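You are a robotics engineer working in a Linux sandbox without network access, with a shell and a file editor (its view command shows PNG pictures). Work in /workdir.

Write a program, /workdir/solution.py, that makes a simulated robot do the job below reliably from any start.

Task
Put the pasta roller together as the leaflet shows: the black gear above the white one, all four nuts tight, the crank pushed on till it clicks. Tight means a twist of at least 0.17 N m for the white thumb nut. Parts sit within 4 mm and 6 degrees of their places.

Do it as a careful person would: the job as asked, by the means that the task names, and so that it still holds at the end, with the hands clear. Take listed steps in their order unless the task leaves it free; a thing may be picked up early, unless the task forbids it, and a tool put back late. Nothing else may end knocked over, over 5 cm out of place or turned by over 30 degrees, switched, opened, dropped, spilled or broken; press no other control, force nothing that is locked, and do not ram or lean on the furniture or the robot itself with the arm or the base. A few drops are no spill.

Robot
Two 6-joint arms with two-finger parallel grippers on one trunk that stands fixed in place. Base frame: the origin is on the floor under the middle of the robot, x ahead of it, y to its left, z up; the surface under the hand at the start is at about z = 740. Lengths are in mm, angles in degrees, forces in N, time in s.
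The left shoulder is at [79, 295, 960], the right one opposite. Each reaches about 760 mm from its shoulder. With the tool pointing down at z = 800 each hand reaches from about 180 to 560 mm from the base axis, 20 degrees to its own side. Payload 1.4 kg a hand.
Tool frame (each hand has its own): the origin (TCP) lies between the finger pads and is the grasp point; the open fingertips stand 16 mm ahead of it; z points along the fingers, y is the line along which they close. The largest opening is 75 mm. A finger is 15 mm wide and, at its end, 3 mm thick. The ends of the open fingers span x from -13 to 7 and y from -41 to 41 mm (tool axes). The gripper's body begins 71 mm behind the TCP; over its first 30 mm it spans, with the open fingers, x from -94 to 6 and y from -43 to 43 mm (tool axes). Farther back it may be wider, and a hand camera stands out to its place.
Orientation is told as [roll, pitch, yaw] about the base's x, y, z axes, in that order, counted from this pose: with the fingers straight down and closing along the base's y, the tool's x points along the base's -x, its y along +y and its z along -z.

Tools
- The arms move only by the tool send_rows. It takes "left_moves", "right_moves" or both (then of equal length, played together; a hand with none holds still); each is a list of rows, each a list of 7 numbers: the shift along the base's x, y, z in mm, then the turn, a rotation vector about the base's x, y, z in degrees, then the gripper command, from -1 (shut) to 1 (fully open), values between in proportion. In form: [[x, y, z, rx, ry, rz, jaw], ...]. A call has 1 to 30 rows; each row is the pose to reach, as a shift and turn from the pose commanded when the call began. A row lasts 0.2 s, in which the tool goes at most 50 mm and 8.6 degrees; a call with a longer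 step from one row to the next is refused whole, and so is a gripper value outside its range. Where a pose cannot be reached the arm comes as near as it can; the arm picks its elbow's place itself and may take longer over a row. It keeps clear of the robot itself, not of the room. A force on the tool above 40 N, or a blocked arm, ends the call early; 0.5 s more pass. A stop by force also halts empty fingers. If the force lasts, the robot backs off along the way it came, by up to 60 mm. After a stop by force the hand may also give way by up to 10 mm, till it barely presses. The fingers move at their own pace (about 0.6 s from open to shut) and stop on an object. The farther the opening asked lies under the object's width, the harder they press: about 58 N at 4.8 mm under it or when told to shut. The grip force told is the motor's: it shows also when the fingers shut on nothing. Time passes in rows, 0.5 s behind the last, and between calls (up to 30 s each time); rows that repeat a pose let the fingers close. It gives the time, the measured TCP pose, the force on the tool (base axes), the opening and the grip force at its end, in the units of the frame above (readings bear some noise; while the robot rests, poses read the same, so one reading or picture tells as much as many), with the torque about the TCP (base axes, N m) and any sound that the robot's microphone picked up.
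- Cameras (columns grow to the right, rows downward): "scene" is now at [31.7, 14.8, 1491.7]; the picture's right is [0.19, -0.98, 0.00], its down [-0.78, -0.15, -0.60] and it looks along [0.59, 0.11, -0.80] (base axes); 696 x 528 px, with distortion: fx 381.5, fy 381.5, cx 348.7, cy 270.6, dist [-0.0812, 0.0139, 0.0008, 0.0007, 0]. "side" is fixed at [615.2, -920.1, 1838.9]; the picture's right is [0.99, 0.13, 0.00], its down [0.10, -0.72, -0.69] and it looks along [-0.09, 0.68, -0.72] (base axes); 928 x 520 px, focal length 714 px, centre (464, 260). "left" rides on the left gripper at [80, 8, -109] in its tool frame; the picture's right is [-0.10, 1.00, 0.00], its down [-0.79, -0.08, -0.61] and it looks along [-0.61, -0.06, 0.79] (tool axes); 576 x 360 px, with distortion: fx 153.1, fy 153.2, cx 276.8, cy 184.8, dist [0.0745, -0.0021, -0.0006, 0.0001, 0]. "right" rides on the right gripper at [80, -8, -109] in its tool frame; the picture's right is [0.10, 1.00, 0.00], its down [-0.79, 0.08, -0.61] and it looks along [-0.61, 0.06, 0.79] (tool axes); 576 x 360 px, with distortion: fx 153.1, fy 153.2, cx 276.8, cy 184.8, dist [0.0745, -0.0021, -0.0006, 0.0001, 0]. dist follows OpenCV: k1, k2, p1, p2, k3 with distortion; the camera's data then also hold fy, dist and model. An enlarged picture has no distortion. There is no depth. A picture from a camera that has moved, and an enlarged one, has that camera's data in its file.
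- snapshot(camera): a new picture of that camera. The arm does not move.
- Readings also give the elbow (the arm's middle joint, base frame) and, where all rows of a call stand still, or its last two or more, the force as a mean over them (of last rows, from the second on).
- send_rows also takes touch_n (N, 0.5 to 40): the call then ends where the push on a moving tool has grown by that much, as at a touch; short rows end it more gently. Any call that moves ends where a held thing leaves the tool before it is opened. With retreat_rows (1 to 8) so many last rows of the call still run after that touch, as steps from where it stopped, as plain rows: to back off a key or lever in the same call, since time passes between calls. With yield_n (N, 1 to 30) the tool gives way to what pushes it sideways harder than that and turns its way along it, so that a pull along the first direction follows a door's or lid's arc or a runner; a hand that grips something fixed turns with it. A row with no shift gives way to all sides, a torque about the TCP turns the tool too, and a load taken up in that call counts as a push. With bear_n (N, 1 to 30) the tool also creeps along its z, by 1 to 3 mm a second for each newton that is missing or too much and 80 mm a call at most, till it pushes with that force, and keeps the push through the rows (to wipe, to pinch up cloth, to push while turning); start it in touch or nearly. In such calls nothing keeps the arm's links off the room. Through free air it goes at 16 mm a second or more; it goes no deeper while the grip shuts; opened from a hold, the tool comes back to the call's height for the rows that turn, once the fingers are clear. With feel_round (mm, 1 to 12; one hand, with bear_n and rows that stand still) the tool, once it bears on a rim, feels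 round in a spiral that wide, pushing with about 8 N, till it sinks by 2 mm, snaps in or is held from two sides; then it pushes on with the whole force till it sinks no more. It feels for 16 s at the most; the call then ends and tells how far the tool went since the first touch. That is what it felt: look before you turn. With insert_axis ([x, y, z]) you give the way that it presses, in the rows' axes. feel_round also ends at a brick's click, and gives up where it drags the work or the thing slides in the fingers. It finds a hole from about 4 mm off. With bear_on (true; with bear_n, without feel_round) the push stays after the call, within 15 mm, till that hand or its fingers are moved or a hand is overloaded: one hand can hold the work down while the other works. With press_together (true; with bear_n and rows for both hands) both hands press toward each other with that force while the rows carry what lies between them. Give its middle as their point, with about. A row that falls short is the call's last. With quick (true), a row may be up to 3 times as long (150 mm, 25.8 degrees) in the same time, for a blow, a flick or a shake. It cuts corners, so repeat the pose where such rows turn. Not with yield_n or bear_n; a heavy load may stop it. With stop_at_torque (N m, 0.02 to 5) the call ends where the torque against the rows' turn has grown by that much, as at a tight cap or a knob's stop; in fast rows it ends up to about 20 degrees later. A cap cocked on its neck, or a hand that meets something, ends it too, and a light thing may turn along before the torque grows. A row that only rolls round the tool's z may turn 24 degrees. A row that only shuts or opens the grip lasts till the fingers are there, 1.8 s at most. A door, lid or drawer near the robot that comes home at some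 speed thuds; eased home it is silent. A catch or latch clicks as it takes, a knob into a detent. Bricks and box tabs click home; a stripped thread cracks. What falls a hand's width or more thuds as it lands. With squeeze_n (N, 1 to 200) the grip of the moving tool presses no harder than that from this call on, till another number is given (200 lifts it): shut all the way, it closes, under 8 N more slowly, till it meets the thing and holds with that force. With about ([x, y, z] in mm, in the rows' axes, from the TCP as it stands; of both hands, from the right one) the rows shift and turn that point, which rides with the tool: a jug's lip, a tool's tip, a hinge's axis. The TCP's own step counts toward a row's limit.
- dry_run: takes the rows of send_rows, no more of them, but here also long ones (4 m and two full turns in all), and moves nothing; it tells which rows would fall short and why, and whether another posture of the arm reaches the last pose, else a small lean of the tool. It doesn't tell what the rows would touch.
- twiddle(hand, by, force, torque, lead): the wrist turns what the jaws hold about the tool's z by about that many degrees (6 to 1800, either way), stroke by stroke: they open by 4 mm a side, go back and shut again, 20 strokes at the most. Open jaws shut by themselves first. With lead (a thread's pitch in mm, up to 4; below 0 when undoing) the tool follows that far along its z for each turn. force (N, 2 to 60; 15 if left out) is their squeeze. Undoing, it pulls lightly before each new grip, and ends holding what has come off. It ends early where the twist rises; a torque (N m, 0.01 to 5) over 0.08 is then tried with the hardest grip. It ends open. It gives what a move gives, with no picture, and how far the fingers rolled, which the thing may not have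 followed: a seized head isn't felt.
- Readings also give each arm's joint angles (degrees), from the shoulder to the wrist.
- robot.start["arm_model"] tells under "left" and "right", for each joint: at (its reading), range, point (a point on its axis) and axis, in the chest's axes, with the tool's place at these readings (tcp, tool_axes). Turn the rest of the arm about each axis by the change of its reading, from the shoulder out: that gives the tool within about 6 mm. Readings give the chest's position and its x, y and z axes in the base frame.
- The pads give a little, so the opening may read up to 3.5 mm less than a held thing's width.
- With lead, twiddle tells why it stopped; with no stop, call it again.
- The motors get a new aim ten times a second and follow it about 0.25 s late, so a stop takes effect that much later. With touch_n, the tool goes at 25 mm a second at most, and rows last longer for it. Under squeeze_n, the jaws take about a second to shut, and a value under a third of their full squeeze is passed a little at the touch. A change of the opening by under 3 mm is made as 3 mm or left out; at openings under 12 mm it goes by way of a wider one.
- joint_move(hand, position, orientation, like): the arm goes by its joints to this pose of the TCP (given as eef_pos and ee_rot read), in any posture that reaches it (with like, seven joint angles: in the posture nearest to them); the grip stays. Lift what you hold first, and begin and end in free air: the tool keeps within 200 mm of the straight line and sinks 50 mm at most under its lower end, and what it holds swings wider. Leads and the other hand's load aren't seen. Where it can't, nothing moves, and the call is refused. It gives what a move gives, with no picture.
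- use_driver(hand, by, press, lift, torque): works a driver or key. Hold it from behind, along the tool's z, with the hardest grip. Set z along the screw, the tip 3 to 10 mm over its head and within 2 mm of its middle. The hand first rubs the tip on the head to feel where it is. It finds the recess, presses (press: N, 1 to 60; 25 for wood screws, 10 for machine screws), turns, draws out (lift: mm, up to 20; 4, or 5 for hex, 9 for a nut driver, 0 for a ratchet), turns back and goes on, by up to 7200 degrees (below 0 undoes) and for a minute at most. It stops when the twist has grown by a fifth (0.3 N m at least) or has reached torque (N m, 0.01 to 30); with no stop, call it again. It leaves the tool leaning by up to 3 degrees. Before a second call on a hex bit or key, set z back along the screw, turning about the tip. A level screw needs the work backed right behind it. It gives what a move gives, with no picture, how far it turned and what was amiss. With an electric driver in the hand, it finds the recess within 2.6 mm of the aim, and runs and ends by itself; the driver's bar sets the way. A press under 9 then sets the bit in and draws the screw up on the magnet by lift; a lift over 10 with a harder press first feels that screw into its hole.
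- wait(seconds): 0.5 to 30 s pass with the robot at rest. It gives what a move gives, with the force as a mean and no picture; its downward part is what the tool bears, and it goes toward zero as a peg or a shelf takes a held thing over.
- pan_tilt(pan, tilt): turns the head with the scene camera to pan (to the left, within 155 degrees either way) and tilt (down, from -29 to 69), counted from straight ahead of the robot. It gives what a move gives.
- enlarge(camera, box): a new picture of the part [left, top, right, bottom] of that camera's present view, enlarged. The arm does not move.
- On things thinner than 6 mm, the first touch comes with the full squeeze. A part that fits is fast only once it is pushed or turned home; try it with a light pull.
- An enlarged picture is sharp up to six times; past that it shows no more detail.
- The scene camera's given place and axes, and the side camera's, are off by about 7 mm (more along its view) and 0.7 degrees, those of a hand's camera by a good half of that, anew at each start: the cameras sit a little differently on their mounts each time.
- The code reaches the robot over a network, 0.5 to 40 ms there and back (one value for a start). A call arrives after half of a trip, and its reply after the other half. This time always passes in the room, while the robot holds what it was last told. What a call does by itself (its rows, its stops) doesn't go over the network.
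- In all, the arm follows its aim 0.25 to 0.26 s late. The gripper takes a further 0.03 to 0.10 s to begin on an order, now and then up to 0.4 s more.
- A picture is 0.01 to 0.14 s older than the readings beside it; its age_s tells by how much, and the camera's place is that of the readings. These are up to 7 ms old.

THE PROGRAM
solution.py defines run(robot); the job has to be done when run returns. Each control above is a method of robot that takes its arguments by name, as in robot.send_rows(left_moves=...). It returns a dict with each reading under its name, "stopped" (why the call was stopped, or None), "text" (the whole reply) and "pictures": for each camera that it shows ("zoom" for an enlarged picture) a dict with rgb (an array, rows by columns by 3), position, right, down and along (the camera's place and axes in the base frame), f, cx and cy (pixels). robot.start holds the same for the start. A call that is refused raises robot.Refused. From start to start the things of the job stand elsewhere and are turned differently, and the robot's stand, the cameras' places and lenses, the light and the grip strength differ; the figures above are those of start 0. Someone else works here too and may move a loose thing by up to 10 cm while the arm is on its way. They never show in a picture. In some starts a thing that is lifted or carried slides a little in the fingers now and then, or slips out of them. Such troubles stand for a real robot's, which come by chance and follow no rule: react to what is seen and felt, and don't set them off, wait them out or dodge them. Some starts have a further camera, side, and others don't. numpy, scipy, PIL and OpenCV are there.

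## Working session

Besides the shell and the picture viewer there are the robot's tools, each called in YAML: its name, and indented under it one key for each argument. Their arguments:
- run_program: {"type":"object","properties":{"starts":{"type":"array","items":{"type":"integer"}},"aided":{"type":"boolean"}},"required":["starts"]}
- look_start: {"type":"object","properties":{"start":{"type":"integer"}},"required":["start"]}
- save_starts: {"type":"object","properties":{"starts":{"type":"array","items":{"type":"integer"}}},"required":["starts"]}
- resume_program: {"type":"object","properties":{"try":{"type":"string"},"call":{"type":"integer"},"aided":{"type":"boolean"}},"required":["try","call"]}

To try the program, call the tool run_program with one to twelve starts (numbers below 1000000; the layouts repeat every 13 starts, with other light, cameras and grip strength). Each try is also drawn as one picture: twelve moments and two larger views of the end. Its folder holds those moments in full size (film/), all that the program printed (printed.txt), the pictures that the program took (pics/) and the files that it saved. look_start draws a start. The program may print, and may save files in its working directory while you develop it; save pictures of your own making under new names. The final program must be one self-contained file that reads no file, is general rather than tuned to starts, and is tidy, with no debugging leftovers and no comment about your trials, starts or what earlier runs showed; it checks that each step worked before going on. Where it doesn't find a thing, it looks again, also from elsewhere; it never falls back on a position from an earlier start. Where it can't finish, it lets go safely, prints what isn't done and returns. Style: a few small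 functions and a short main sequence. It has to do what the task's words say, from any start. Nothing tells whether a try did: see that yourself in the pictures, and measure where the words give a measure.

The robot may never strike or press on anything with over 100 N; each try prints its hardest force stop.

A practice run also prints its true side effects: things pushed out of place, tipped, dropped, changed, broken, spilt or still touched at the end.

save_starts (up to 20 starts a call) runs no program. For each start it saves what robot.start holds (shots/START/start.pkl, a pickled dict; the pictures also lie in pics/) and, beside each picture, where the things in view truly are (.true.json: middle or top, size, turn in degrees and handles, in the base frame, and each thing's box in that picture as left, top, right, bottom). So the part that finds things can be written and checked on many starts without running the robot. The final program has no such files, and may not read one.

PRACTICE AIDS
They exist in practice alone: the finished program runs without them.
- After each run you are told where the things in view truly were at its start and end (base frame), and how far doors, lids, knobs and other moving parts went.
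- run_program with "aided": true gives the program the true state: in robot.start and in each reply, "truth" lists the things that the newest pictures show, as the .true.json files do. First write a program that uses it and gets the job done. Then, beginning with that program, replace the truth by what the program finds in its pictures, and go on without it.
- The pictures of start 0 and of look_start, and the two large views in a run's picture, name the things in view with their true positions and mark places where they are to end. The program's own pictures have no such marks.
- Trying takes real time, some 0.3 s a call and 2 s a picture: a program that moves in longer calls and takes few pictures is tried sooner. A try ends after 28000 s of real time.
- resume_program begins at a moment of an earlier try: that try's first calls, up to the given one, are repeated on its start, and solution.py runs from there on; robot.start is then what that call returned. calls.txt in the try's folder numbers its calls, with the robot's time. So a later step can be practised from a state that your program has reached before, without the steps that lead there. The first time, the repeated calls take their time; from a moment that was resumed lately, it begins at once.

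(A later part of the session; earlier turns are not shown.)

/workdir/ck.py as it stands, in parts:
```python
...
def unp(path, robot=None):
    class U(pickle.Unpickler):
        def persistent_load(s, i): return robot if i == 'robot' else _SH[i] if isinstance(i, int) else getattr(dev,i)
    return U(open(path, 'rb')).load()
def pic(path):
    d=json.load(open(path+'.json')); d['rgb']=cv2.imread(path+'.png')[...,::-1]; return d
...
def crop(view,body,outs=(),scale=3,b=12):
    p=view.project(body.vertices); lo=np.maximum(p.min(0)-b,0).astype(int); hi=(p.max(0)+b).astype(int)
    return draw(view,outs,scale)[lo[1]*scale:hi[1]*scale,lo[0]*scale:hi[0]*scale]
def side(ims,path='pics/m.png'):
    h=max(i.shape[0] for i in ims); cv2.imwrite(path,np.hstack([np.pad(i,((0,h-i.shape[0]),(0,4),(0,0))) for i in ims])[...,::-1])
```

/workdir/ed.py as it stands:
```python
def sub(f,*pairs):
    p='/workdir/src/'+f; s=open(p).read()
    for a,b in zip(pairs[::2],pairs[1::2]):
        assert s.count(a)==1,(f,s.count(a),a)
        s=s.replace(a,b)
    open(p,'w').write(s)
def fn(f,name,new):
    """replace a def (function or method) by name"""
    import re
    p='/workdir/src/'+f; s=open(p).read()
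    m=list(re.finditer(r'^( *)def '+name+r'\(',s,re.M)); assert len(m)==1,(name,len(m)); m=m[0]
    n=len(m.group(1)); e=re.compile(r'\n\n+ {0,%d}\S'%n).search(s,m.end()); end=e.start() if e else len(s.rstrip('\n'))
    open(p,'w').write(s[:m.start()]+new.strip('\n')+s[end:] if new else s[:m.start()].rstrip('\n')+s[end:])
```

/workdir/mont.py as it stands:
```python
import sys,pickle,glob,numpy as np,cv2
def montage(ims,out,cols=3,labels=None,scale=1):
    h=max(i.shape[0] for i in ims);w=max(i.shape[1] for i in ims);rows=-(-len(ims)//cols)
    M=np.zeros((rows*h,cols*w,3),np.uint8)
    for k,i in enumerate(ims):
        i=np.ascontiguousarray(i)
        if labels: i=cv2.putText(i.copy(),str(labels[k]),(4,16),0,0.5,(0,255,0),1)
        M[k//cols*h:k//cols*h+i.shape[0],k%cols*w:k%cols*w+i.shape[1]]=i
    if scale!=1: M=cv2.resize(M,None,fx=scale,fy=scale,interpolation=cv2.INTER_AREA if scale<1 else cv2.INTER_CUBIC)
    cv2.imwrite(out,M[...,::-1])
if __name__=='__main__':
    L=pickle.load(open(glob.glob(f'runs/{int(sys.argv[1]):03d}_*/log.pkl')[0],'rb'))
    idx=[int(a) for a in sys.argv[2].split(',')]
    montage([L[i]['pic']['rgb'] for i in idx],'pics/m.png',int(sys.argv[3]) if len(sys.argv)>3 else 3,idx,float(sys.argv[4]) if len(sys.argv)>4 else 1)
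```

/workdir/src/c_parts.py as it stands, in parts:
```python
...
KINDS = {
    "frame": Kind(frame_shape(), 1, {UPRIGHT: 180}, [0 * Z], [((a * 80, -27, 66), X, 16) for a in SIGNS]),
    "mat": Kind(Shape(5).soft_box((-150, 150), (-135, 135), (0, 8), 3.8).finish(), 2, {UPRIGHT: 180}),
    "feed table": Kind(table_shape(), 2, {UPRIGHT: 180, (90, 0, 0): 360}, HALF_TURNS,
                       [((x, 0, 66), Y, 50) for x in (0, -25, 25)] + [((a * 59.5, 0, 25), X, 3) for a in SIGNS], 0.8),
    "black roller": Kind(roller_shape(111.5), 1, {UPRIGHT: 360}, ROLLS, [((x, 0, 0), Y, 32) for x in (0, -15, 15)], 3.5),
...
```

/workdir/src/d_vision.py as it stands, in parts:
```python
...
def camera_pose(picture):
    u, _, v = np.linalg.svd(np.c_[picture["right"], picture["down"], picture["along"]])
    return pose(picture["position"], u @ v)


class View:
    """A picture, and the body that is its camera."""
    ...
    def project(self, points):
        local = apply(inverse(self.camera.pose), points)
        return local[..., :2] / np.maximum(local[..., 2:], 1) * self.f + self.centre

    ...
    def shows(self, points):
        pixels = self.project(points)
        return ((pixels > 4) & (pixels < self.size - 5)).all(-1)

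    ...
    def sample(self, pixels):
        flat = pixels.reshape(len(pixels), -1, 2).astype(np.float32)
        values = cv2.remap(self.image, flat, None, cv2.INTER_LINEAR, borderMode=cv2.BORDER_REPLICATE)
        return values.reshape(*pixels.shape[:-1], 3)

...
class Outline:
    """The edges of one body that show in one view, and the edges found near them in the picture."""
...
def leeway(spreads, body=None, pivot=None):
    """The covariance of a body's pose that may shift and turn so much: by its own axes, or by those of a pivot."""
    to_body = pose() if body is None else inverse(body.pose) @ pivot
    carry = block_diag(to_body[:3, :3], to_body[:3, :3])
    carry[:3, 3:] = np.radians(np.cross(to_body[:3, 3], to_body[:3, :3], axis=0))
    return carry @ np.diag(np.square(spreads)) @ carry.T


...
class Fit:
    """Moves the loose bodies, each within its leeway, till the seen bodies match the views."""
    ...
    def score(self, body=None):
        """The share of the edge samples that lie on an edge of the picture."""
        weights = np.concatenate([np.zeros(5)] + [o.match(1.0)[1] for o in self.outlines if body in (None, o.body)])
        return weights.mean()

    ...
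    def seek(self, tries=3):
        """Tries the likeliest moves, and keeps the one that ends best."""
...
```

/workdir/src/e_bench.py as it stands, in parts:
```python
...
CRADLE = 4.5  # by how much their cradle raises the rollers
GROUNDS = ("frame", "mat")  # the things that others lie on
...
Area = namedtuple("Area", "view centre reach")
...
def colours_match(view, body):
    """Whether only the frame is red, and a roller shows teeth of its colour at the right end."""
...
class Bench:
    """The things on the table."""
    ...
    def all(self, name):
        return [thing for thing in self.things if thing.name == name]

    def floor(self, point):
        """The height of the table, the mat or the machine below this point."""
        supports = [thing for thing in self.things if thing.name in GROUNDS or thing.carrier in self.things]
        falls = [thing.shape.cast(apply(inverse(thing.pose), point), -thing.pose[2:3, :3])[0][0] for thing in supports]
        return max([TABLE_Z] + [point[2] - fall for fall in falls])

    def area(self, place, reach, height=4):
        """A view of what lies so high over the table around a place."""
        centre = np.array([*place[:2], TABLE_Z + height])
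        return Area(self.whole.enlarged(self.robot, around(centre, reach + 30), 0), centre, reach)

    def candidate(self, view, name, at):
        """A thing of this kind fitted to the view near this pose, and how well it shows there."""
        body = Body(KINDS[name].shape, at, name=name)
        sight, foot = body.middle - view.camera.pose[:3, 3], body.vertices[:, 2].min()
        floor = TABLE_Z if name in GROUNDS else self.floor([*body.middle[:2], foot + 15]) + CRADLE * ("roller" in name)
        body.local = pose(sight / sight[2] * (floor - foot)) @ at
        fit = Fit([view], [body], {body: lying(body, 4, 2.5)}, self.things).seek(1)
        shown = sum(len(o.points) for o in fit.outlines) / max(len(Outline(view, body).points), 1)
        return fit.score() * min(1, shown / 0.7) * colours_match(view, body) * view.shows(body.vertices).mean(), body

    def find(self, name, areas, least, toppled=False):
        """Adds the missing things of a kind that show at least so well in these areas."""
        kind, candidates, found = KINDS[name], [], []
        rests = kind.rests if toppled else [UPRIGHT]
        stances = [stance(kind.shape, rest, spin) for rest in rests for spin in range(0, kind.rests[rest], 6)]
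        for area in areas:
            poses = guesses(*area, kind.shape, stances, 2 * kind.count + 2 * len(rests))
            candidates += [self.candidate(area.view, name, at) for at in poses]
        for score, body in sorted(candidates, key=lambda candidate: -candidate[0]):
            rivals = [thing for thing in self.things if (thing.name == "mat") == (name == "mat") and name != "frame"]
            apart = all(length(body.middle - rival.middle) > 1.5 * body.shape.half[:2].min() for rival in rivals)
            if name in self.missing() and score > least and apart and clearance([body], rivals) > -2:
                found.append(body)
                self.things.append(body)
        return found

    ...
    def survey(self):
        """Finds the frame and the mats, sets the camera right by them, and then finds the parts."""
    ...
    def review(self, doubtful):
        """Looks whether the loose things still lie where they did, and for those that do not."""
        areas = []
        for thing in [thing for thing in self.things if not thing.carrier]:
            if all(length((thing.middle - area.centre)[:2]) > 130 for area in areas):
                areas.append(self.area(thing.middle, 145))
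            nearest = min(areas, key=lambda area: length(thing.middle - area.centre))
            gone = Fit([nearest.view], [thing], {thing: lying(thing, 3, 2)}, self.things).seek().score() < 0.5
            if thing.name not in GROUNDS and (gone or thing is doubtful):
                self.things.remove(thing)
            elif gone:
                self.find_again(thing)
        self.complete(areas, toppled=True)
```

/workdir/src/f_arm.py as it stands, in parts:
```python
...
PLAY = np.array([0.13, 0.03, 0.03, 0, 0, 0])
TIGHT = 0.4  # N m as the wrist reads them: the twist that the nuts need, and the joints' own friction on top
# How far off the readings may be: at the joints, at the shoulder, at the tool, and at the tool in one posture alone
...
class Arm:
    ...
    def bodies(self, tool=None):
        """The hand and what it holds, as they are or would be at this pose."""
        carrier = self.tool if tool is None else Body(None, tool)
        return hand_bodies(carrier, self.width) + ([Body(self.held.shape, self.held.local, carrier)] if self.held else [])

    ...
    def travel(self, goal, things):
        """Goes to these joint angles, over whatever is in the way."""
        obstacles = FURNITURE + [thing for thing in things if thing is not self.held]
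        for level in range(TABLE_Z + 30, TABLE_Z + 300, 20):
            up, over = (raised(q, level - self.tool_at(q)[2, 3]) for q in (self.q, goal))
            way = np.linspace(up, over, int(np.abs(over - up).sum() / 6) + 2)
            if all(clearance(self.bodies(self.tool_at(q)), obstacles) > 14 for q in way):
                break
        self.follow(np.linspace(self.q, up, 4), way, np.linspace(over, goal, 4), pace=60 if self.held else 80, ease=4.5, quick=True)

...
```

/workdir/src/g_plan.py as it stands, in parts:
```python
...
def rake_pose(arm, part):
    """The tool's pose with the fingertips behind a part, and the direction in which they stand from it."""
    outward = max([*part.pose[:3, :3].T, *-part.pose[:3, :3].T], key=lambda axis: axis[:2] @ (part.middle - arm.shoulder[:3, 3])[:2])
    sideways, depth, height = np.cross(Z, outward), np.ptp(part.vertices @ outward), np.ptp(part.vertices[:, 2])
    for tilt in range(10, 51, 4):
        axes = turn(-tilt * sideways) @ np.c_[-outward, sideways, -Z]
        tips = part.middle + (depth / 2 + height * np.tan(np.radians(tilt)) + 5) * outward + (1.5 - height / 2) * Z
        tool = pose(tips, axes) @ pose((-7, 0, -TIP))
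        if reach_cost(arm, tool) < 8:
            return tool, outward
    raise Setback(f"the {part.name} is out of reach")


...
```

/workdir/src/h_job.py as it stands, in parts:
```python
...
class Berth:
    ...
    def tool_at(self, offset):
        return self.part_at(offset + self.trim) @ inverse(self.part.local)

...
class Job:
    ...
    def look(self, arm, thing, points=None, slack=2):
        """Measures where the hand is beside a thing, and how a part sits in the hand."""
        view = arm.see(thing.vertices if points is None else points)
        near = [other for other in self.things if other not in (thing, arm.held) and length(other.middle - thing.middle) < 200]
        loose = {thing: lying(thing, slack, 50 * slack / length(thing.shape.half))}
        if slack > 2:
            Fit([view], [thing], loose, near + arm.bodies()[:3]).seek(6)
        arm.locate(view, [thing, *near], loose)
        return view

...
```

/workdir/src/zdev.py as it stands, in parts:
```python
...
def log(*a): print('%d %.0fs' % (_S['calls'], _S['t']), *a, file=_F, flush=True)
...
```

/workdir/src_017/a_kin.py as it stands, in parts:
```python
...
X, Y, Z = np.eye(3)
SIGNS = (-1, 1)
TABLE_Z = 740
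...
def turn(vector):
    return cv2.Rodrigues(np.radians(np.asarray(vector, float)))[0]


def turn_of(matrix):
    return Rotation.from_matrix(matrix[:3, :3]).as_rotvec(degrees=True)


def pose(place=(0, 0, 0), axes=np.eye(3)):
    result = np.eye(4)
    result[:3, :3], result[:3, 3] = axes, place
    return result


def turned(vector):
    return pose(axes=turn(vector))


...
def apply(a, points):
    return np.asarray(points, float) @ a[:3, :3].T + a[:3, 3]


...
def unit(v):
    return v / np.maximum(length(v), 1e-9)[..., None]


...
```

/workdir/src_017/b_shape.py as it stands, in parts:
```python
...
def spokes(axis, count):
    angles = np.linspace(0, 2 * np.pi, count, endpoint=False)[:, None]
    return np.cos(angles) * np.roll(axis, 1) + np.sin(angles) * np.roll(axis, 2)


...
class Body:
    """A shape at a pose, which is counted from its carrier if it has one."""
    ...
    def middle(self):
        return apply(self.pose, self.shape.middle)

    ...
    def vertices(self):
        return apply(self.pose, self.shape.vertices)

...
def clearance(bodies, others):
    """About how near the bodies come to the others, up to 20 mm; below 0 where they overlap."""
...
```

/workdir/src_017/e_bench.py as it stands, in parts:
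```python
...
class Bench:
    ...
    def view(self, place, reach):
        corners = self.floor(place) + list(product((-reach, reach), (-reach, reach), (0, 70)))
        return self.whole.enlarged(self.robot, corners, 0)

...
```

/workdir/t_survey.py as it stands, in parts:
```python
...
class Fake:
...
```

View /workdir/pics/m.png

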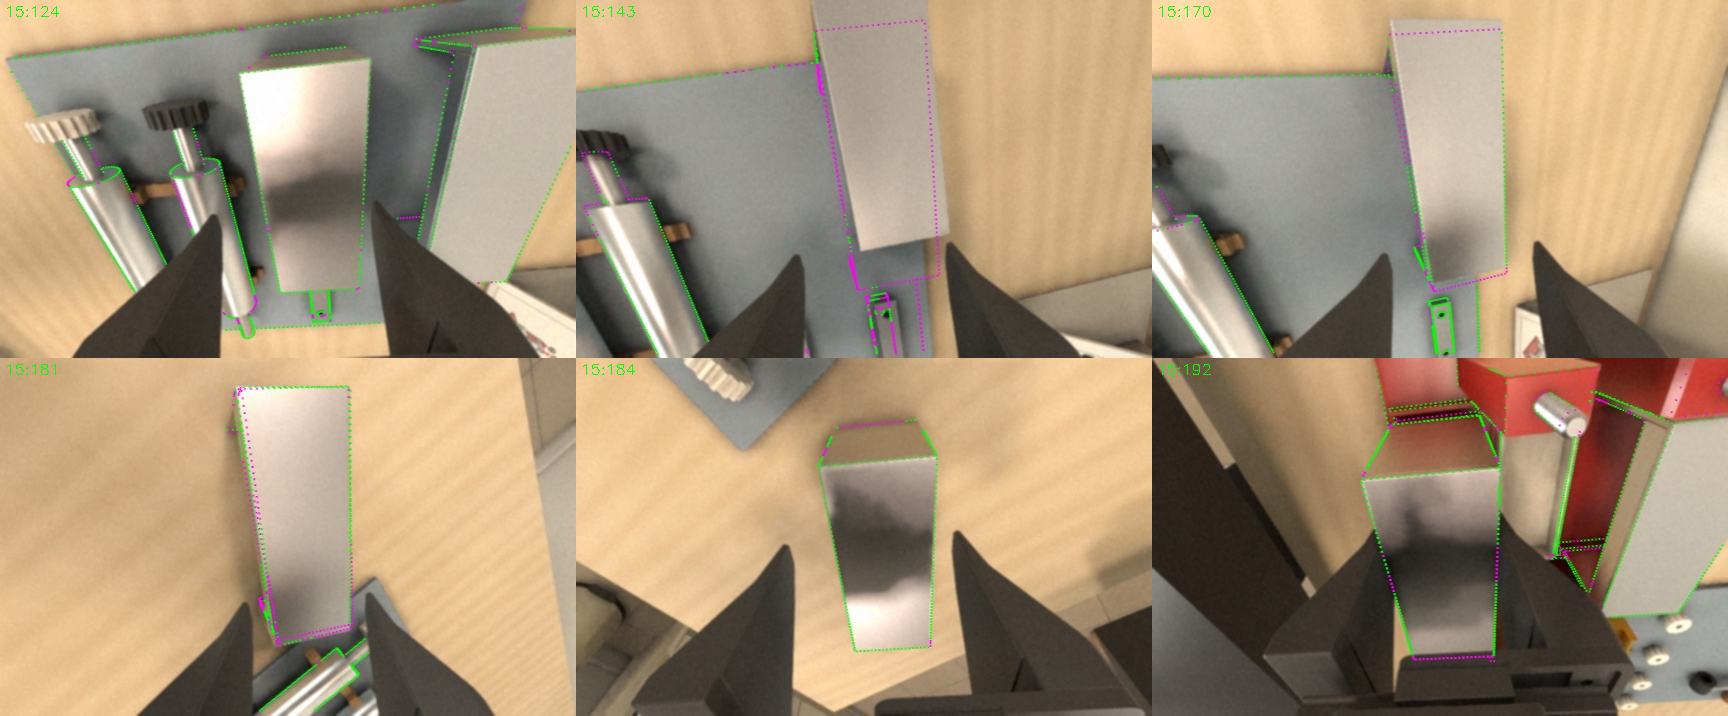

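```bash
cd /workdir && grep -n "lying(" src/*.py *.py | grep -v "^solution" && python - <<'E'
from ed import *
fn('d_vision.py','lying','''
def lying(body, shift, spin, uneven=0.0):
    """The leeway of a body that lies on something level, or on something uneven by so many mm."""
    lean = 0.02 + uneven / 3
    return leeway([shift, shift, 0.05 + uneven / 2, lean, lean, spin], body, pose(body.middle))
''')
sub('e_bench.py','''    def area(self, place, reach, height=4):''','''    def leeway(self, body, shift, spin):
        """The leeway of a loose thing, which may lean where it lies over an edge."""
        corners = apply(body.pose, body.shape.middle + 0.9 * body.shape.half * list(product(SIGNS, repeat=3)))
        floors = [0] if body.name in GROUNDS else [self.floor(corner + 12 * Z) for corner in sorted(corners, key=Z.dot)[:4]]
        return lying(body, shift, spin, min(np.ptp(floors), 10))

    def area(self, place, reach, height=4):''',
'{body: lying(body, 4, 2.5)}','{body: self.leeway(body, 4, 2.5)}',
'{thing: lying(thing, 3, 2)}','{thing: self.leeway(thing, 3, 2)}')
sub('h_job.py','{thing: lying(thing, slack, 50','{thing: self.bench.leeway(thing, slack, 50')
sub('g_plan.py','''    outward = max([*part.pose[:3, :3].T, *-part.pose[:3, :3].T], key=lambda axis: axis[:2] @ (part.middle - arm.shoulder[:3, 3])[:2])
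''','''    sides = np.r_[part.pose[:3, :3].T, -part.pose[:3, :3].T] * (X + Y)
    outward = unit(max(sides, key=(part.middle - arm.shoulder[:3, 3]).dot))
''')
sub('f_arm.py','clearance(self.bodies(self.tool_at(q)), obstacles) > 14','clearance(self.bodies(pose(-SAG * Z) @ self.tool_at(q)), obstacles) > 14',
'TIGHT = 0.4','SAG = 12  # how far a hand may dip under its way\nTIGHT = 0.4')
E
cat t_survey.py; cat t_false.py | head -40; ls runs/019_start15 runs/019_start15/pics | head -40
```

```text
src/d_vision.py:147:def lying(body, shift, spin, rise=0.05):
src/e_bench.py:74:        fit = Fit([view], [body], {body: lying(body, 4, 2.5)}, self.things).seek(1)
src/e_bench.py:106:            loose = {self.whole.camera: leeway([5, 5, 10, 0.7, 0.7, 0.7]), **{t: lying(t, 30, 5) for t in self.things}}
src/e_bench.py:134:            gone = Fit([nearest.view], [thing], {thing: lying(thing, 3, 2)}, self.things).seek().score() < 0.5
src/h_job.py:167:        loose = {thing: lying(thing, slack, 50 * slack / length(thing.shape.half))}
from dev import *
class Fake:
    def __init__(s,n): s.P=[e['pic'] for e in load(8,n) if e['kind']=='pic']
    def pan_tilt(s,**k): pass
    def snapshot(s,camera): return {'pictures':{'scene':s.P[0]}}
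    def enlarge(s,camera,box):
        u=(box[0]+box[2])/2
        return {'pictures':{'zoom':s.P[1 if box[2]-box[0]>300 else 2 if u<290 else 3 if u<400 else 4]}}
ims=[]
old=Bench.candidate; S={}
def cand(self,view,name,at):
    r=old(self,view,name,at); S.setdefault(name,[]).append(r); return r
Bench.candidate=cand
for n in map(int,sys.argv[1:]):
    S.clear(); t=time.time(); b=Bench(Fake(n)); c0=b.whole.camera.local; b.survey(); T=start_truth(n)
    print(n,'%.0fs'%(time.time()-t),b.missing(),difference(c0,b.whole.camera.local))
    for k,c in S.items():
        F=b.all(k); bad=[s for s,x in c if all(length(x.middle-f.middle)>25 or ('roller' in k and x.pose[1,0]>0) for f in F)]
        print('  ',k,np.array([s for s,x in c if x in F]),'false %.2f'%max(bad,default=0),*[min((f.middle-t.middle for t in T if t.name==k),key=length).round(1) for f in F if k not in('mat','crank')])
from ck import *
for s,p in ((7,286),(11,284)):
    job,_=unp(f'runs/017_start{s}/ck18.pkl'); b=job.bench
    v=View(pic(f'runs/017_start{s}/pics/{p}_zoom'),b.whole.camera)
    S=[]; old=Bench.candidate
    def cand(self,view,name,at):
        r=old(self,view,name,at); r[1].sc=r[0]; return r
    Bench.candidate=cand
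    for name in ('nut','block','bridge','crank','feed table','tray','white roller'):
        for h in (4,88):
            Bench.missing=lambda s:[name]; t=time.time()
            F=b.find(name,[Area(v,np.r_[job.frame.middle[:2],740+h],145)],0.3,True)
            print(s,name,h,'%.0fs'%(time.time()-t),[(round(f.sc,2),*f.middle.round().astype(int).tolist()) for f in F[:3]])
            for f in F: b.things.remove(f)
    Bench.candidate=old
runs/019_start15:
calls.txt
ck1.pkl
ck12.pkl
ck13.pkl
ck2.pkl
ck3.pkl
ck4.pkl
ck5.pkl
film
film.png
log.txt
mov.pkl
pics
printed.txt
solution.py
v

runs/019_start15/pics:
000_left.json
000_left.png
000_right.json
000_right.png
000_scene.json
000_scene.png
000_side.json
000_side.png
004_zoom.json
004_zoom.png
009_zoom.json
009_zoom.png
012_scene.json
012_scene.png
013_zoom.json
013_zoom.png
014_zoom.json
014_zoom.png
015_zoom.json
015_zoom.png
016_zoom.json
```

```bash
cd /workdir && cat ck.py && cat > t_str.py <<'E'
from ck import *
job,_=unp('runs/019_start15/ck4.pkl'); b=job.bench
far=[t for t in b.all('feed table') if not t.carrier][0]; b.things.remove(far)
old=Bench.candidate
def cand(self,view,name,at):
    r=old(self,view,name,at); r[1].sc=r[0]; 
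    if r[0]>0.3: print('   ',round(r[0],2),r[1].middle,turn_of(r[1].pose),r[1].pose[:3,2])
    return r
Bench.candidate=cand
for p in sorted(glob.glob('runs/019_start15/pics/*_zoom.png')):
    P=pic(p[:-4]); n=int(p.split('/')[-1][:3])
    if P['position'][2]>1400 and 100<n<200:
        v=View(P,b.whole.camera)
        if v.shows(far.vertices).all():
            t=time.time(); F=b.find('feed table',[Area(v,np.r_[far.middle[:2],744],145)],0.3,True); print(n,time.time()-t,[(f.sc,f.middle) for f in F])
            for f in F: b.things.remove(f)
E
python t_str.py; python t_survey.py 3
```

```text
from dev import *
import dev
_SH = [k.shape for k in KINDS.values()] + FINGERS + [PALM, MOTOR, CAMERA_MOUNT] + [b.shape for b in FURNITURE]
def unp(path, robot=None):
    class U(pickle.Unpickler):
        def persistent_load(s, i): return robot if i == 'robot' else _SH[i] if isinstance(i, int) else getattr(dev,i)
    return U(open(path, 'rb')).load()
def pic(path):
    d=json.load(open(path+'.json')); d['rgb']=cv2.imread(path+'.png')[...,::-1]; return d
def fitof(path):
    views,seen,others,loose,st=unp(path); C=np.linalg.inv(st)
    return Fit(views,seen,{b:C[6*i:6*i+6,6*i:6*i+6] for i,b in enumerate(loose)},others[len(seen):])
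def crop(view,body,outs=(),scale=3,b=12):
    p=view.project(body.vertices); lo=np.maximum(p.min(0)-b,0).astype(int); hi=(p.max(0)+b).astype(int)
    return draw(view,outs,scale)[lo[1]*scale:hi[1]*scale,lo[0]*scale:hi[0]*scale]
def side(ims,path='pics/m.png'):
    h=max(i.shape[0] for i in ims); cv2.imwrite(path,np.hstack([np.pad(i,((0,h-i.shape[0]),(0,4),(0,0))) for i in ims])[...,::-1])
    0.49 [659.16 482.56 784.77] [-0.06  0.24 92.21] [0. 0. 1.]
179 0.7540876865386963 [(np.float64(0.49243940734345804), array([659.16, 482.56, 784.77]))]
    0.49 [659.04 482.54 784.77] [-0.17  0.35 92.12] [0.   0.01 1.  ]
181 0.7075574398040771 [(np.float64(0.4934805098074446), array([659.04, 482.54, 784.77]))]
    0.49 [659.09 483.2  784.78] [-0.27  0.34 92.05] [0.   0.01 1.  ]
184 0.6882104873657227 [(np.float64(0.4853796361587615), array([659.09, 483.2 , 784.78]))]
    0.51 [659.1  481.92 784.8 ] [-0.    0.28 92.19] [0. 0. 1.]
185 0.6293027400970459 [(np.float64(0.5053274563345126), array([659.1 , 481.92, 784.8 ]))]
    0.53 [659.07 481.51 784.78] [-0.18  0.47 91.79] [0.   0.01 1.  ]
190 0.5876607894897461 [(np.float64(0.5270165467219694), array([659.07, 481.51, 784.78]))]Traceback (most recent call last):
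  File "/workdir/t_survey.py", line 15, in <module>
    S.clear(); t=time.time(); b=Bench(Fake(n)); c0=b.whole.camera.local; b.survey(); T=start_truth(n)
                                      ~~~~^^^
  File "/workdir/t_survey.py", line 3, in __init__
    def __init__(s,n): s.P=[e['pic'] for e in load(8,n) if e['kind']=='pic']
                                              ~~~~^^^^^
  File "/workdir/dev.py", line 6, in load
    def load(n,s='*'): return pickle.load(open(glob.glob(f'/workdir/runs/{n:03d}_start{s}/log.pkl')[0],'rb'))
                                               ~~~~~~~~~~~~~~~~~~~~~~~~~~~~~~~~~~~~~~~~~~~~~~~~~~~~^^^
IndexError: list index out of range
```

```bash
cd /workdir && cat >> t_str.py <<'E'
ims=[]
v=View(pic('runs/019_start15/pics/185_zoom'),b.whole.camera)
f,=b.find('feed table',[Area(v,np.r_[far.middle[:2],744],145)],0.3,True); b.things.remove(f)
ims.append(crop(v,f,[Outline(v,f,b.things)],3))
for tilt in (-4,4):
    g=Body(f.shape,pose(f.middle+[0,0,-4])@turned(tilt*X)@pose(-f.middle)@f.pose,name=f.name)
    fit=Fit([v],[g],{g:b.leeway(g,4,2.5)},b.things).seek(); print(fit.score(),g.middle,g.pose[:3,2])
    ims.append(crop(v,g,fit.outlines,3))
side(ims)
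E
python t_str.py | tail -2; ls -d runs/008*
```

```text
0.7504377838851451 [662.66 484.76 780.8 ] [0.01 0.07 1.  ]
0.8129945983497245 [663.52 485.46 780.21] [-0.    0.06  1.  ]
runs/008_start10
runs/008_start12
runs/008_start6
runs/008_start8
runs/008_start9
```

View /workdir/pics/m.png

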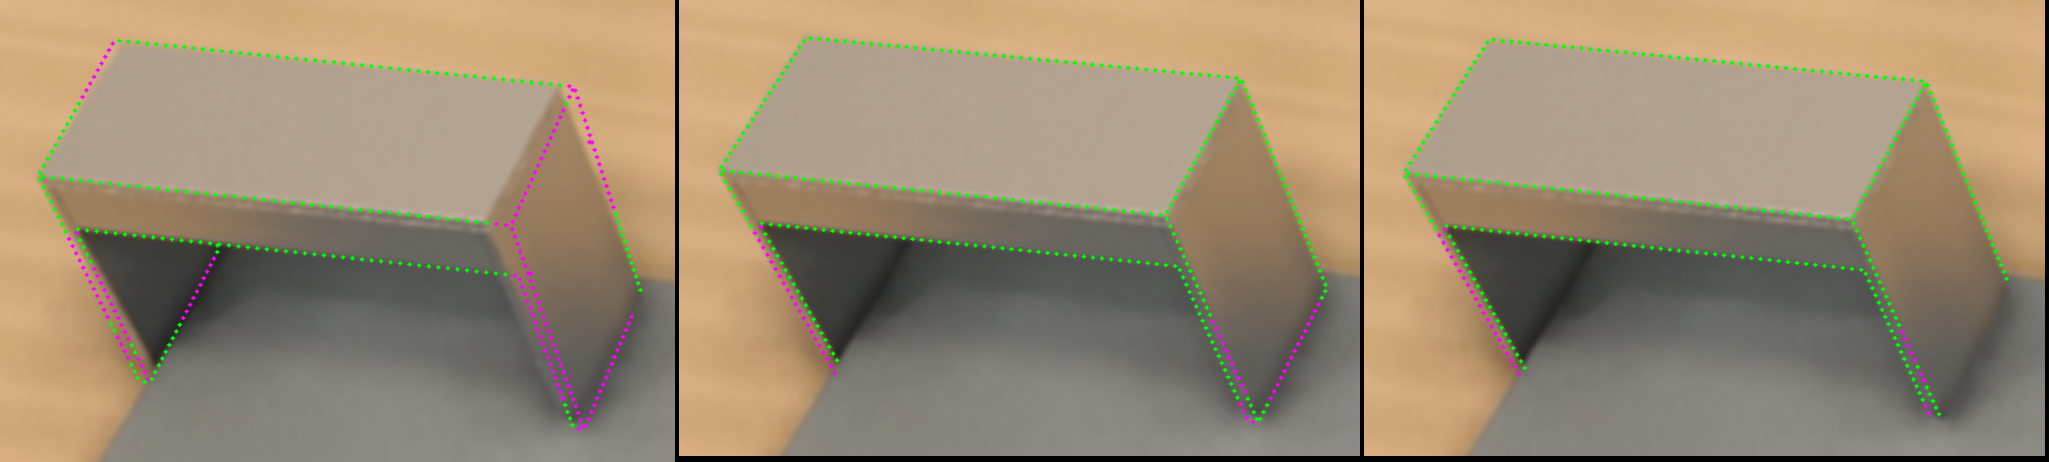

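```bash
cd /workdir && python - <<'E'
from ed import *
fn('e_bench.py','leeway','''
    def footing(self, body):
        """The points of the floor below a thing's four corners."""
        corners = apply(body.pose, body.shape.middle + 0.9 * body.shape.half * list(product(SIGNS, repeat=3)))
        return np.array([[x, y, TABLE_Z if body.name in GROUNDS else self.floor([x, y, z + 12])]
                         for x, y, z in sorted(corners, key=Z.dot)[:4]])

    def leeway(self, body, shift, spin):
        return lying(body, shift, spin, min(np.ptp(self.footing(body)[:, 2]), 10))
''')
fn('e_bench.py','candidate','''
    def placings(self, view, name, at):
        """How a thing that shows at this pose may truly lie: flat, or leaning over an edge."""
        body = Body(KINDS[name].shape, at, name=name)
        sight, foot = body.middle - view.camera.pose[:3, 3], body.vertices[:, 2].min()
        floor = TABLE_Z if name in GROUNDS else self.floor([*body.middle[:2], foot + 15]) + CRADLE * ("roller" in name)
        body.local = pose(sight / sight[2] * (floor - foot)) @ at
        footing = self.footing(body)
        if not 2 < np.ptp(footing[:, 2]) < 25:
            return [body]
        normal = np.linalg.svd(footing - footing.mean(0))[2][2]
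        middle = body.middle + sight / sight[2] * (footing[:, 2].mean() - floor)
        lean = pose(middle, turn(np.degrees(np.cross(Z, normal / normal[2])))) @ pose(-body.middle)
        return [body, Body(body.shape, lean @ body.pose, name=name)]

    def candidate(self, view, body):
        """Fits a thing to the view; gives how well it shows, and the thing."""
        fit = Fit([view], [body], {body: self.leeway(body, 4, 2.5)}, self.things).seek(1)
        shown = sum(len(o.points) for o in fit.outlines) / max(len(Outline(view, body).points), 1)
        return fit.score() * min(1, shown / 0.7) * colours_match(view, body) * view.shows(body.vertices).mean(), body
''')
sub('e_bench.py','candidates += [self.candidate(area.view, name, at) for at in poses]','candidates += [self.candidate(area.view, body) for at in poses for body in self.placings(area.view, name, at)]')
E
sed -i 's/def cand(self,view,name,at):/def cand(self,view,body):\n    name=body.name/; s/old(self,view,name,at)/old(self,view,body)/' t_str.py t_survey.py
sed -i 's/def cand(self,view,name,at):/def cand(self,view,body):/; s/old(self,view,name,at)/old(self,view,body)/' t_false.py
python t_str.py | tail -6; python t_survey.py 6 9 & python t_false.py > /tmp/f.txt; wait; cat /tmp/f.txt | sed 's/np.float64//g'
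```

```text
185 0.8636109828948975 [(np.float64(0.5053274563345126), array([659.1 , 481.92, 784.8 ]))]
    0.53 [659.07 481.51 784.78] [-0.18  0.47 91.79] [0.   0.01 1.  ]
190 0.576460599899292 [(np.float64(0.5270165467219694), array([659.07, 481.51, 784.78]))]
    0.51 [659.1  481.92 784.8 ] [-0.    0.28 92.19] [0. 0. 1.]
0.7504377838851451 [662.66 484.76 780.8 ] [0.01 0.07 1.  ]
0.8129945983497245 [663.52 485.46 780.21] [-0.    0.06  1.  ]
6 22s [] [ 0.09 -0.47 -1.99 -0.61 -0.48  0.35]
   frame [0.77] false 0.40 [-12.7  -8.9   0. ]
   mat [0.73 0.81] false 0.48
   feed table [0.87 0.79] false 0.67 [-13.   -8.4  -0. ] [-11.9  -7.5  -0. ]
   black roller [0.8] false 0.00 [-12.5  -8.4  -0.5]
   white roller [0.62] false 0.57 [ 264.1 -652.9    6.1]
   tray [0.85] false 0.52 [-11.   -8.3   0. ]
   crank [0.75] false 0.38
   bridge [0.88 0.88] false 0.55 [-11.8  -8.5  -0.1] [-11.6  -7.9  -0.1]
   block [0.83 0.83 0.81 0.79] false 0.30 [-10.6  -9.2   0. ] [-10.9  -9.1  -0. ] [-10.3  -9.3   0. ] [-10.   -9.5   0. ]
   nut [0.89 0.85 0.9  0.84] false 0.44 [-10.4  -9.1   0. ] [-10.7  -8.8  -0. ] [-9.8 -9.2  0. ] [-10.2  -9.2   0. ]
9 16s [] [  0.05  -2.45 -12.24  -0.81  -0.2    0.14]
   frame [0.75] false 0.37 [ 1.   3.6 -0. ]
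   mat [0.78 0.8 ] false 0.65
   feed table [0.83 0.75] false 0.67 [-0.9  5.7 -0. ] [-0.7  6.  -0. ]
   black roller [0.76] false 0.00 [-0.7  4.9 -0.5]
   white roller [0.8] false 0.00 [-1.1  4.1 -0.5]
   tray [0.7] false 0.49 [4.1 4.  0. ]
   crank [0.77] false 0.34
   bridge [0.84 0.84] false 0.55 [-0.1  5.4 -0.1] [ 0.1  5.5 -0.1]
   block [0.75 0.79 0.79 0.78] false 0.20 [5.5 2.2 0. ] [4.4 2.3 0. ] [5.7 2.  0. ] [4.3 2.4 0. ]
   nut [0.9  0.89 0.89 0.87] false 0.40 [4.5 3.7 0. ] [4.6 3.4 0. ] [5.8 3.2 0. ] [6. 3. 0.]
7 nut 4 4s [((0.44), 381, 210, 752), ((0.36), 252, -5, 766), ((0.35), 453, -63, 752)]
7 nut 88 3s [((0.31), 401, -54, 841), ((0.3), 463, -49, 752)]
7 block 4 4s [((0.53), 251, 4, 767)]
7 block 88 5s [((0.33), 405, -38, 757)]
7 bridge 4 1s []
7 bridge 88 1s [((0.3), 329, 65, 759)]
7 crank 4 2s []
7 crank 88 1s []
7 feed table 4 1s []
7 feed table 88 2s []
7 tray 4 1s []
7 tray 88 1s [((0.59), 391, 78, 773)]
7 white roller 4 1s []
7 white roller 88 1s []
11 nut 4 3s [((0.42), 373, 210, 752), ((0.39), 250, -6, 765), ((0.37), 329, 22, 764)]
11 nut 88 2s [((0.41), 273, -6, 765), ((0.32), 332, 26, 765), ((0.32), 466, -34, 752)]
11 block 4 4s [((0.4), 250, 4, 767)]
11 block 88 4s []
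11 bridge 4 1s []
11 bridge 88 1s [((0.75), 314, 56, 855)]
11 crank 4 1s []
11 crank 88 1s []
11 feed table 4 1s []
11 feed table 88 1s []
11 tray 4 0s [((0.45), 393, 78, 764)]
11 tray 88 0s [((0.48), 391, 83, 767)]
11 white roller 4 0s []
11 white roller 88 0s []
```

```bash
cd /workdir && sed -i 's/body.shape.middle + 0.9 \* body.shape.half/body.shape.middle + 1.05 * body.shape.half/' src/e_bench.py && python t_str.py | tail -8 | head -4; cat > t_w.py <<'E'
from dev import *
import dev
exec(open('t_survey.py').read().split('ims=[]')[0])
old=dev.colours_match
def cm(view,body):
    r=old(view,body)
    if 'white' in body.name:
        rings = [apply(body.pose, x * X + 17 * spokes(X, 80)) for x in (-100, 0, 100)]
        gear, drum, bare = (np.log(view.sample(view.project(ring)).sum(1) + 30) for ring in rings)
        print(body.middle,body.pose[:3,0],r,'%.3f %.3f'%(np.percentile(np.abs(np.diff(gear)), 65),np.percentile(np.abs(np.diff(bare)), 65)),'%.2f %.2f'%(np.median(gear),np.median(drum)),end=' ')
    return r
dev.colours_match=cm
oc=Bench.candidate
def cand(s,v,b):
    r=oc(s,v,b)
    if 'white' in b.name: print('%.2f'%r[0])
    return r
Bench.candidate=cand
b=Bench(Fake(6)); b.survey()
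E
python t_w.py
```

```text
185 0.6456823348999023 [(np.float64(0.8158385208287655), array([664.38, 486.04, 779.41]))]
    0.8 [663.08 485.09 780.69] [-3.14  2.84 88.8 ] [-0.    0.07  1.  ]
    0.81 [664.83 486.31 778.97] [-3.25  2.61 88.87] [-0.01  0.07  1.  ]
190 0.5711455345153809 [(np.float64(0.8111624826072814), array([664.83, 486.31, 778.97]))]
[387.04 390.31 759.95] [-0.03  1.   -0.  ] False 0.026 0.055 6.20 6.20 0.00
[386.31 390.05 761.45] [-0.04  1.    0.02] False 0.027 0.033 6.20 6.20 0.00
[480.5  386.61 769.49] [-0.03  1.   -0.  ] False 0.060 0.121 6.25 6.19 0.00
[386.86 390.77 766.83] [ 0.19 -0.98 -0.04] True 0.026 0.004 6.28 6.18 0.27
[391.01 396.27 757.83] [ 0.2  -0.98  0.01] True 0.021 0.006 6.31 6.18 0.30
[480.18 396.89 769.49] [ 0.03 -1.    0.  ] False 0.110 0.065 5.32 6.19 0.00
[493.32 -77.43 769.03] [-1.   -0.02  0.  ] True 0.031 0.009 6.32 6.37 0.37
[498.57 -78.36 760.58] [-1.   -0.03 -0.03] True 0.029 0.008 6.31 6.38 0.38
[ 395.57 -170.99  767.65] [-0.01 -1.   -0.04] False 0.006 0.031 6.26 6.05 0.00
[ 399.52 -172.27  758.48] [-0.02 -1.   -0.05] False 0.005 0.026 6.29 6.02 0.00
[ 393.54 -160.14  772.48] [ 0.03  1.   -0.01] True 0.014 0.006 6.16 5.80 0.29
[ 398.01 -161.41  758.71] [0.05 1.   0.01] True 0.013 0.005 6.18 5.97 0.26
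[ 395.53 -236.95  772.18] [-0.01 -1.    0.03] True 0.010 0.004 6.20 6.07 0.40
[ 401.55 -239.24  759.79] [ 0.02 -1.   -0.04] True 0.010 0.006 6.20 6.03 0.41
[480.5  386.63 769.49] [-0.03  1.   -0.  ] False 0.061 0.123 6.25 6.19 0.00
[480.19 396.88 769.49] [ 0.03 -1.    0.  ] False 0.110 0.064 5.32 6.20 0.00
[453.58 382.2  769.49] [-0.42  0.91  0.  ] False 0.020 0.090 6.32 6.11 0.00
[490.52 418.02 769.49] [-0.2  -0.98  0.  ] False 0.035 0.081 6.27 6.26 0.00
[694.47  -0.74 763.6 ] [-0.05  1.    0.05] False 0.011 0.023 6.44 6.52 0.00
[699.39  -2.08 758.38] [-0.05  1.    0.05] False 0.009 0.027 6.45 6.52 0.00
[729.84   5.26 761.5 ] [-0.  1. -0.] False 0.020 0.024 6.56 6.46 0.00
[732.43  10.13 761.5 ] [ 0.25 -0.97 -0.  ] True 0.012 0.004 6.49 6.61 0.29
[695.57 116.63 761.5 ] [-0.04  1.    0.  ] False 0.016 0.016 6.51 6.50 0.00
[ 718.4  -229.02  760.56] [-0.01  1.    0.04] True 0.061 0.014 5.77 5.77 0.26
[ 720.7  -229.72  758.38] [0.01 1.   0.01] True 0.061 0.009 5.77 5.78 0.25
[ 715.43 -243.45  758.88] [ 0.05 -1.   -0.04] True 0.046 0.027 5.63 5.75 0.40
[ 715.89 -242.39  758.41] [ 0.02 -1.   -0.01] True 0.039 0.021 5.66 5.76 0.40
[ 686.03 -249.94  776.15] [ 0.1  -0.99 -0.1 ] True 0.047 0.012 6.12 6.07 0.62
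[ 692.52 -246.02  769.03] [ 0.12 -0.98 -0.13] True 0.050 0.017 6.14 6.06 0.59
[ 685.52 -194.43  776.39] [ 0.09 -0.99 -0.09] False 0.009 0.039 6.41 6.11 0.00
[ 690.26 -198.56  771.21] [ 0.12 -0.98 -0.13] False 0.008 0.033 6.42 6.09 0.00
[ 699.43 -254.29  761.5 ] [ 0. -1.  0.] True 0.047 0.010 6.12 6.07 0.57
[ 714.26 -251.6   760.15] [-0.03  1.    0.02] False 0.023 0.040 5.68 5.78 0.00
[ 715.75 -245.4   758.42] [-0.03  1.    0.01] True 0.048 0.028 5.81 5.76 0.41
[ 707.33 -218.63  766.59] [ 0.1  -0.99 -0.07] False 0.018 0.065 6.36 5.66 0.00
[ 710.12 -221.88  763.76] [ 0.12 -0.99 -0.1 ] False 0.018 0.059 6.25 5.65 0.00
[ 687.89 -226.05  773.97] [ 0.09  0.99 -0.1 ] True 0.037 0.012 6.09 6.10 0.57
[ 691.6  -227.01  769.89] [ 0.1   0.99 -0.12] True 0.039 0.014 6.09 6.11 0.57
[501.43 439.3  769.85] [-0.05 -1.   -0.04] False 0.005 0.029 6.48 6.29 0.00
[506.61 445.59 762.14] [-0.07 -1.   -0.01] False 0.006 0.015 6.48 6.29 0.00
[643.11 482.36 769.52] [-0.01  1.   -0.02] True 0.011 0.006 6.02 5.66 0.22
[644.15 487.62 755.43] [ 0.01  1.   -0.07] True 0.010 0.005 5.98 5.67 0.07
[433.28 437.91 765.84] [-0.1   0.99  0.07] True 0.026 0.004 6.13 6.16 0.28
[435.   442.61 752.58] [-0.29  0.95 -0.08] True 0.017 0.004 6.12 6.27 0.23
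[432.39 443.27 766.39] [ 0.04 -1.    0.05] False 0.004 0.025 6.53 6.22 0.00
[437.14 446.78 757.92] [ 0.03 -1.    0.05] False 0.004 0.026 6.52 6.23 0.00
[386.5  417.09 759.27] [ 0.05 -1.   -0.04] False 0.009 0.050 6.36 6.17 0.00
[388.94 419.94 754.21] [ 0.06 -1.   -0.05] False 0.009 0.055 6.35 6.18 0.00
[386.43 405.93 760.1 ] [-0.05  1.    0.04] True 0.048 0.010 6.05 6.17 0.56
[386.07 406.36 760.76] [-0.03  1.    0.  ] True 0.066 0.012 5.89 6.17 0.56
[388.91 263.43 764.43] [ 0.06 -1.    0.06] True 0.065 0.003 6.20 6.34 0.16
[389.88 265.57 756.51] [ 0.04 -1.   -0.03] True 0.078 0.004 6.20 6.34 0.22
[384.03 350.84 764.04] [0.   1.   0.02] False 0.006 0.022 6.34 6.18 0.00
[383.08 350.79 761.02] [0.02 1.   0.05] False 0.007 0.021 6.35 6.21 0.00
[419.63  98.63 761.5 ] [-0.2  -0.98 -0.  ] True 0.015 0.005 6.48 6.49 0.29
[408.43 -14.97 762.59] [-0.16 -0.99 -0.02] False 0.011 0.025 6.16 6.52 0.00
[408.81 -15.05 762.06] [-0.15 -0.99 -0.02] False 0.016 0.025 6.20 6.52 0.00
[390.78  -4.46 762.61] [-0.36 -0.93  0.05] True 0.020 0.011 6.35 6.52 0.13
[390.23  -3.87 760.59] [-0.37 -0.93  0.04] True 0.021 0.012 6.32 6.52 0.14
[388.11 234.36 761.23] [-0.06 -1.    0.02] True 0.020 0.003 6.23 6.51 0.03
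[388.48 234.55 760.67] [-0.05 -1.   -0.01] True 0.023 0.002 6.23 6.52 0.03
[ 365.16 -240.77  761.5 ] [ 0. -1. -0.] True 0.020 0.004 6.46 6.45 0.31
[ 363.06 -136.76  761.79] [ 0.04 -1.   -0.01] False 0.003 0.013 6.53 6.46 0.00
[ 363.99 -137.14  759.85] [ 0.04 -1.    0.  ] False 0.003 0.014 6.53 6.46 0.00
[ 364.05 -245.9   761.5 ] [-0.03  1.    0.  ] False 0.004 0.015 6.44 6.45 0.00
[ 363.25 -143.87  762.04] [-0.04  1.    0.02] True 0.014 0.003 6.45 6.47 0.19
[ 365.47 -134.53  759.91] [-0.01  1.    0.01] True 0.022 0.002 6.45 6.46 0.30
[ 386.39 -246.65  763.32] [ 0.61 -0.79  0.01] False 0.003 0.009 6.51 6.18 0.00
[ 386.79 -246.69  760.  ] [ 0.61 -0.79  0.05] False 0.002 0.008 6.51 6.19 0.00
[ 435.68 -246.82  768.29] [ 0.68 -0.73  0.  ] True 0.014 0.008 6.37 6.22 0.17
[ 436.43 -261.02  760.47] [ 0.67 -0.74  0.03] True 0.014 0.009 6.43 6.19 0.19
[ 445.43 -355.55  764.61] [-0.44 -0.9  -0.03] True 0.004 0.003 6.29 6.45 0.08
[ 445.12 -355.16  763.97] [-0.44 -0.9  -0.05] False 0.004 0.003 6.29 6.45 0.00
[ 442.6  -289.73  774.66] [-0.38 -0.92  0.05] False 0.003 0.003 6.33 6.12 0.00
[ 447.62 -292.52  766.45] [-0.38 -0.93  0.03] False 0.003 0.004 6.33 6.07 0.00
[396.25 504.78 765.55] [-0.26 -0.97 -0.05] False 0.033 0.021 5.78 6.30 0.00
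[402.82 512.59 753.88] [-0.29 -0.96 -0.01] False 0.010 0.022 6.50 6.30 0.00
[396.62 503.97 764.22] [ 0.32  0.95 -0.01] True 0.034 0.023 6.23 6.48 0.19
[402.2  511.57 753.79] [ 0.31  0.95 -0.  ] True 0.048 0.029 6.22 6.48 0.17
[344.16 493.19 756.02] [-0.99 -0.15  0.04] True 0.009 0.004 6.32 6.49 0.20
[347.72 494.11 754.12] [-0.98 -0.19  0.02] True 0.005 0.003 6.32 6.50 0.16
[386.83 473.7  769.49] [-0.2  -0.98  0.  ] False 0.004 0.022 6.53 6.10 0.00
[472.83  13.09 775.57] [ 1.   -0.1  -0.01] False 0.003 0.042 6.54 5.55 0.00
[481.43  12.51 762.38] [ 0.99 -0.12  0.12] False 0.002 0.036 6.54 5.55 0.00
[582.4   75.53 778.91] [0.2  0.98 0.01] False 0.012 0.022 5.98 6.00 0.00
[592.02  75.33 766.62] [ 0.21  0.98 -0.01] False 0.012 0.026 5.97 6.00 0.00
[678.64  97.51 775.13] [ 0.27 -0.96 -0.  ] False 0.008 0.024 6.48 6.51 0.00
[687.17 198.14 761.54] [ 0.23 -0.97 -0.09] False 0.007 0.013 6.41 6.51 0.00
[689.05 199.07 760.19] [ 0.24 -0.96 -0.11] False 0.010 0.012 6.39 6.52 0.00
```

```bash
cd /workdir && ls -d runs/01[3-9]_* | tr '\n' ' '; for d in runs/015_start0 runs/016_start* runs/017_start7 runs/018_start13; do ls $d/pics | grep -v json | sed -n 5,14p | tr '\n' ' '; echo; done 2>/dev/null | head; cat runs/018_start13/pics/014_zoom.json; sed -n 10,18p runs/018_start13/calls.txt | cut -c1-200
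```

```text
runs/013_start0 runs/014_start2 runs/014_start3 runs/014_start4 runs/014_start5 runs/015_start11 runs/015_start2 runs/015_start3 runs/015_start7 runs/016_start11 runs/016_start2 runs/016_start3 runs/016_start7 runs/017_start11 runs/017_start2 runs/017_start3 runs/017_start7 runs/018_start13 runs/018_start14 runs/018_start17 runs/018_start18 runs/018_start19 runs/018_start21 runs/018_start22 runs/018_start23 runs/019_start13 runs/019_start14 runs/019_start15 runs/019_start18 
004_zoom.png 009_zoom.png 011_scene.png 012_zoom.png 013_zoom.png 014_zoom.png 015_zoom.png 019_zoom.png 023_zoom.png 026_zoom.png 
004_zoom.png 009_zoom.png 012_scene.png 013_zoom.png 014_zoom.png 015_zoom.png 016_zoom.png 020_zoom.png 024_zoom.png 027_zoom.png 
004_zoom.png 009_zoom.png 011_scene.png 012_zoom.png 013_zoom.png 014_zoom.png 015_zoom.png 019_zoom.png 023_zoom.png 026_zoom.png 
004_zoom.png 009_zoom.png 011_scene.png 012_zoom.png 013_zoom.png 014_zoom.png 015_zoom.png 019_zoom.png 023_zoom.png 026_zoom.png 
004_zoom.png 009_zoom.png 011_scene.png 012_zoom.png 013_zoom.png 014_zoom.png 015_zoom.png 019_zoom.png 023_zoom.png 026_zoom.png 
004_zoom.png 009_zoom.png 011_scene.png 012_zoom.png 013_zoom.png 014_zoom.png 015_zoom.png 019_zoom.png 023_zoom.png 026_zoom.png 
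{"position": [29.6, 13.4, 1488.9], "right": [0.1751, -0.9846, 0.0], "down": [-0.8067, -0.1434, -0.5732], "along": [0.5644, 0.1004, -0.8194], "f": 1239.7, "cx": 828.4, "cy": 332.3, "age_s": 0.036}10 10.0 s snapshot
11 10.0 s enlarge
12 12.1 s enlarge
13 12.9 s enlarge
14 13.0 s enlarge
15 21.9 s send_rows
16 22.9 s wait
17 23.0 s enlarge
18 26.5 s send_rows
```

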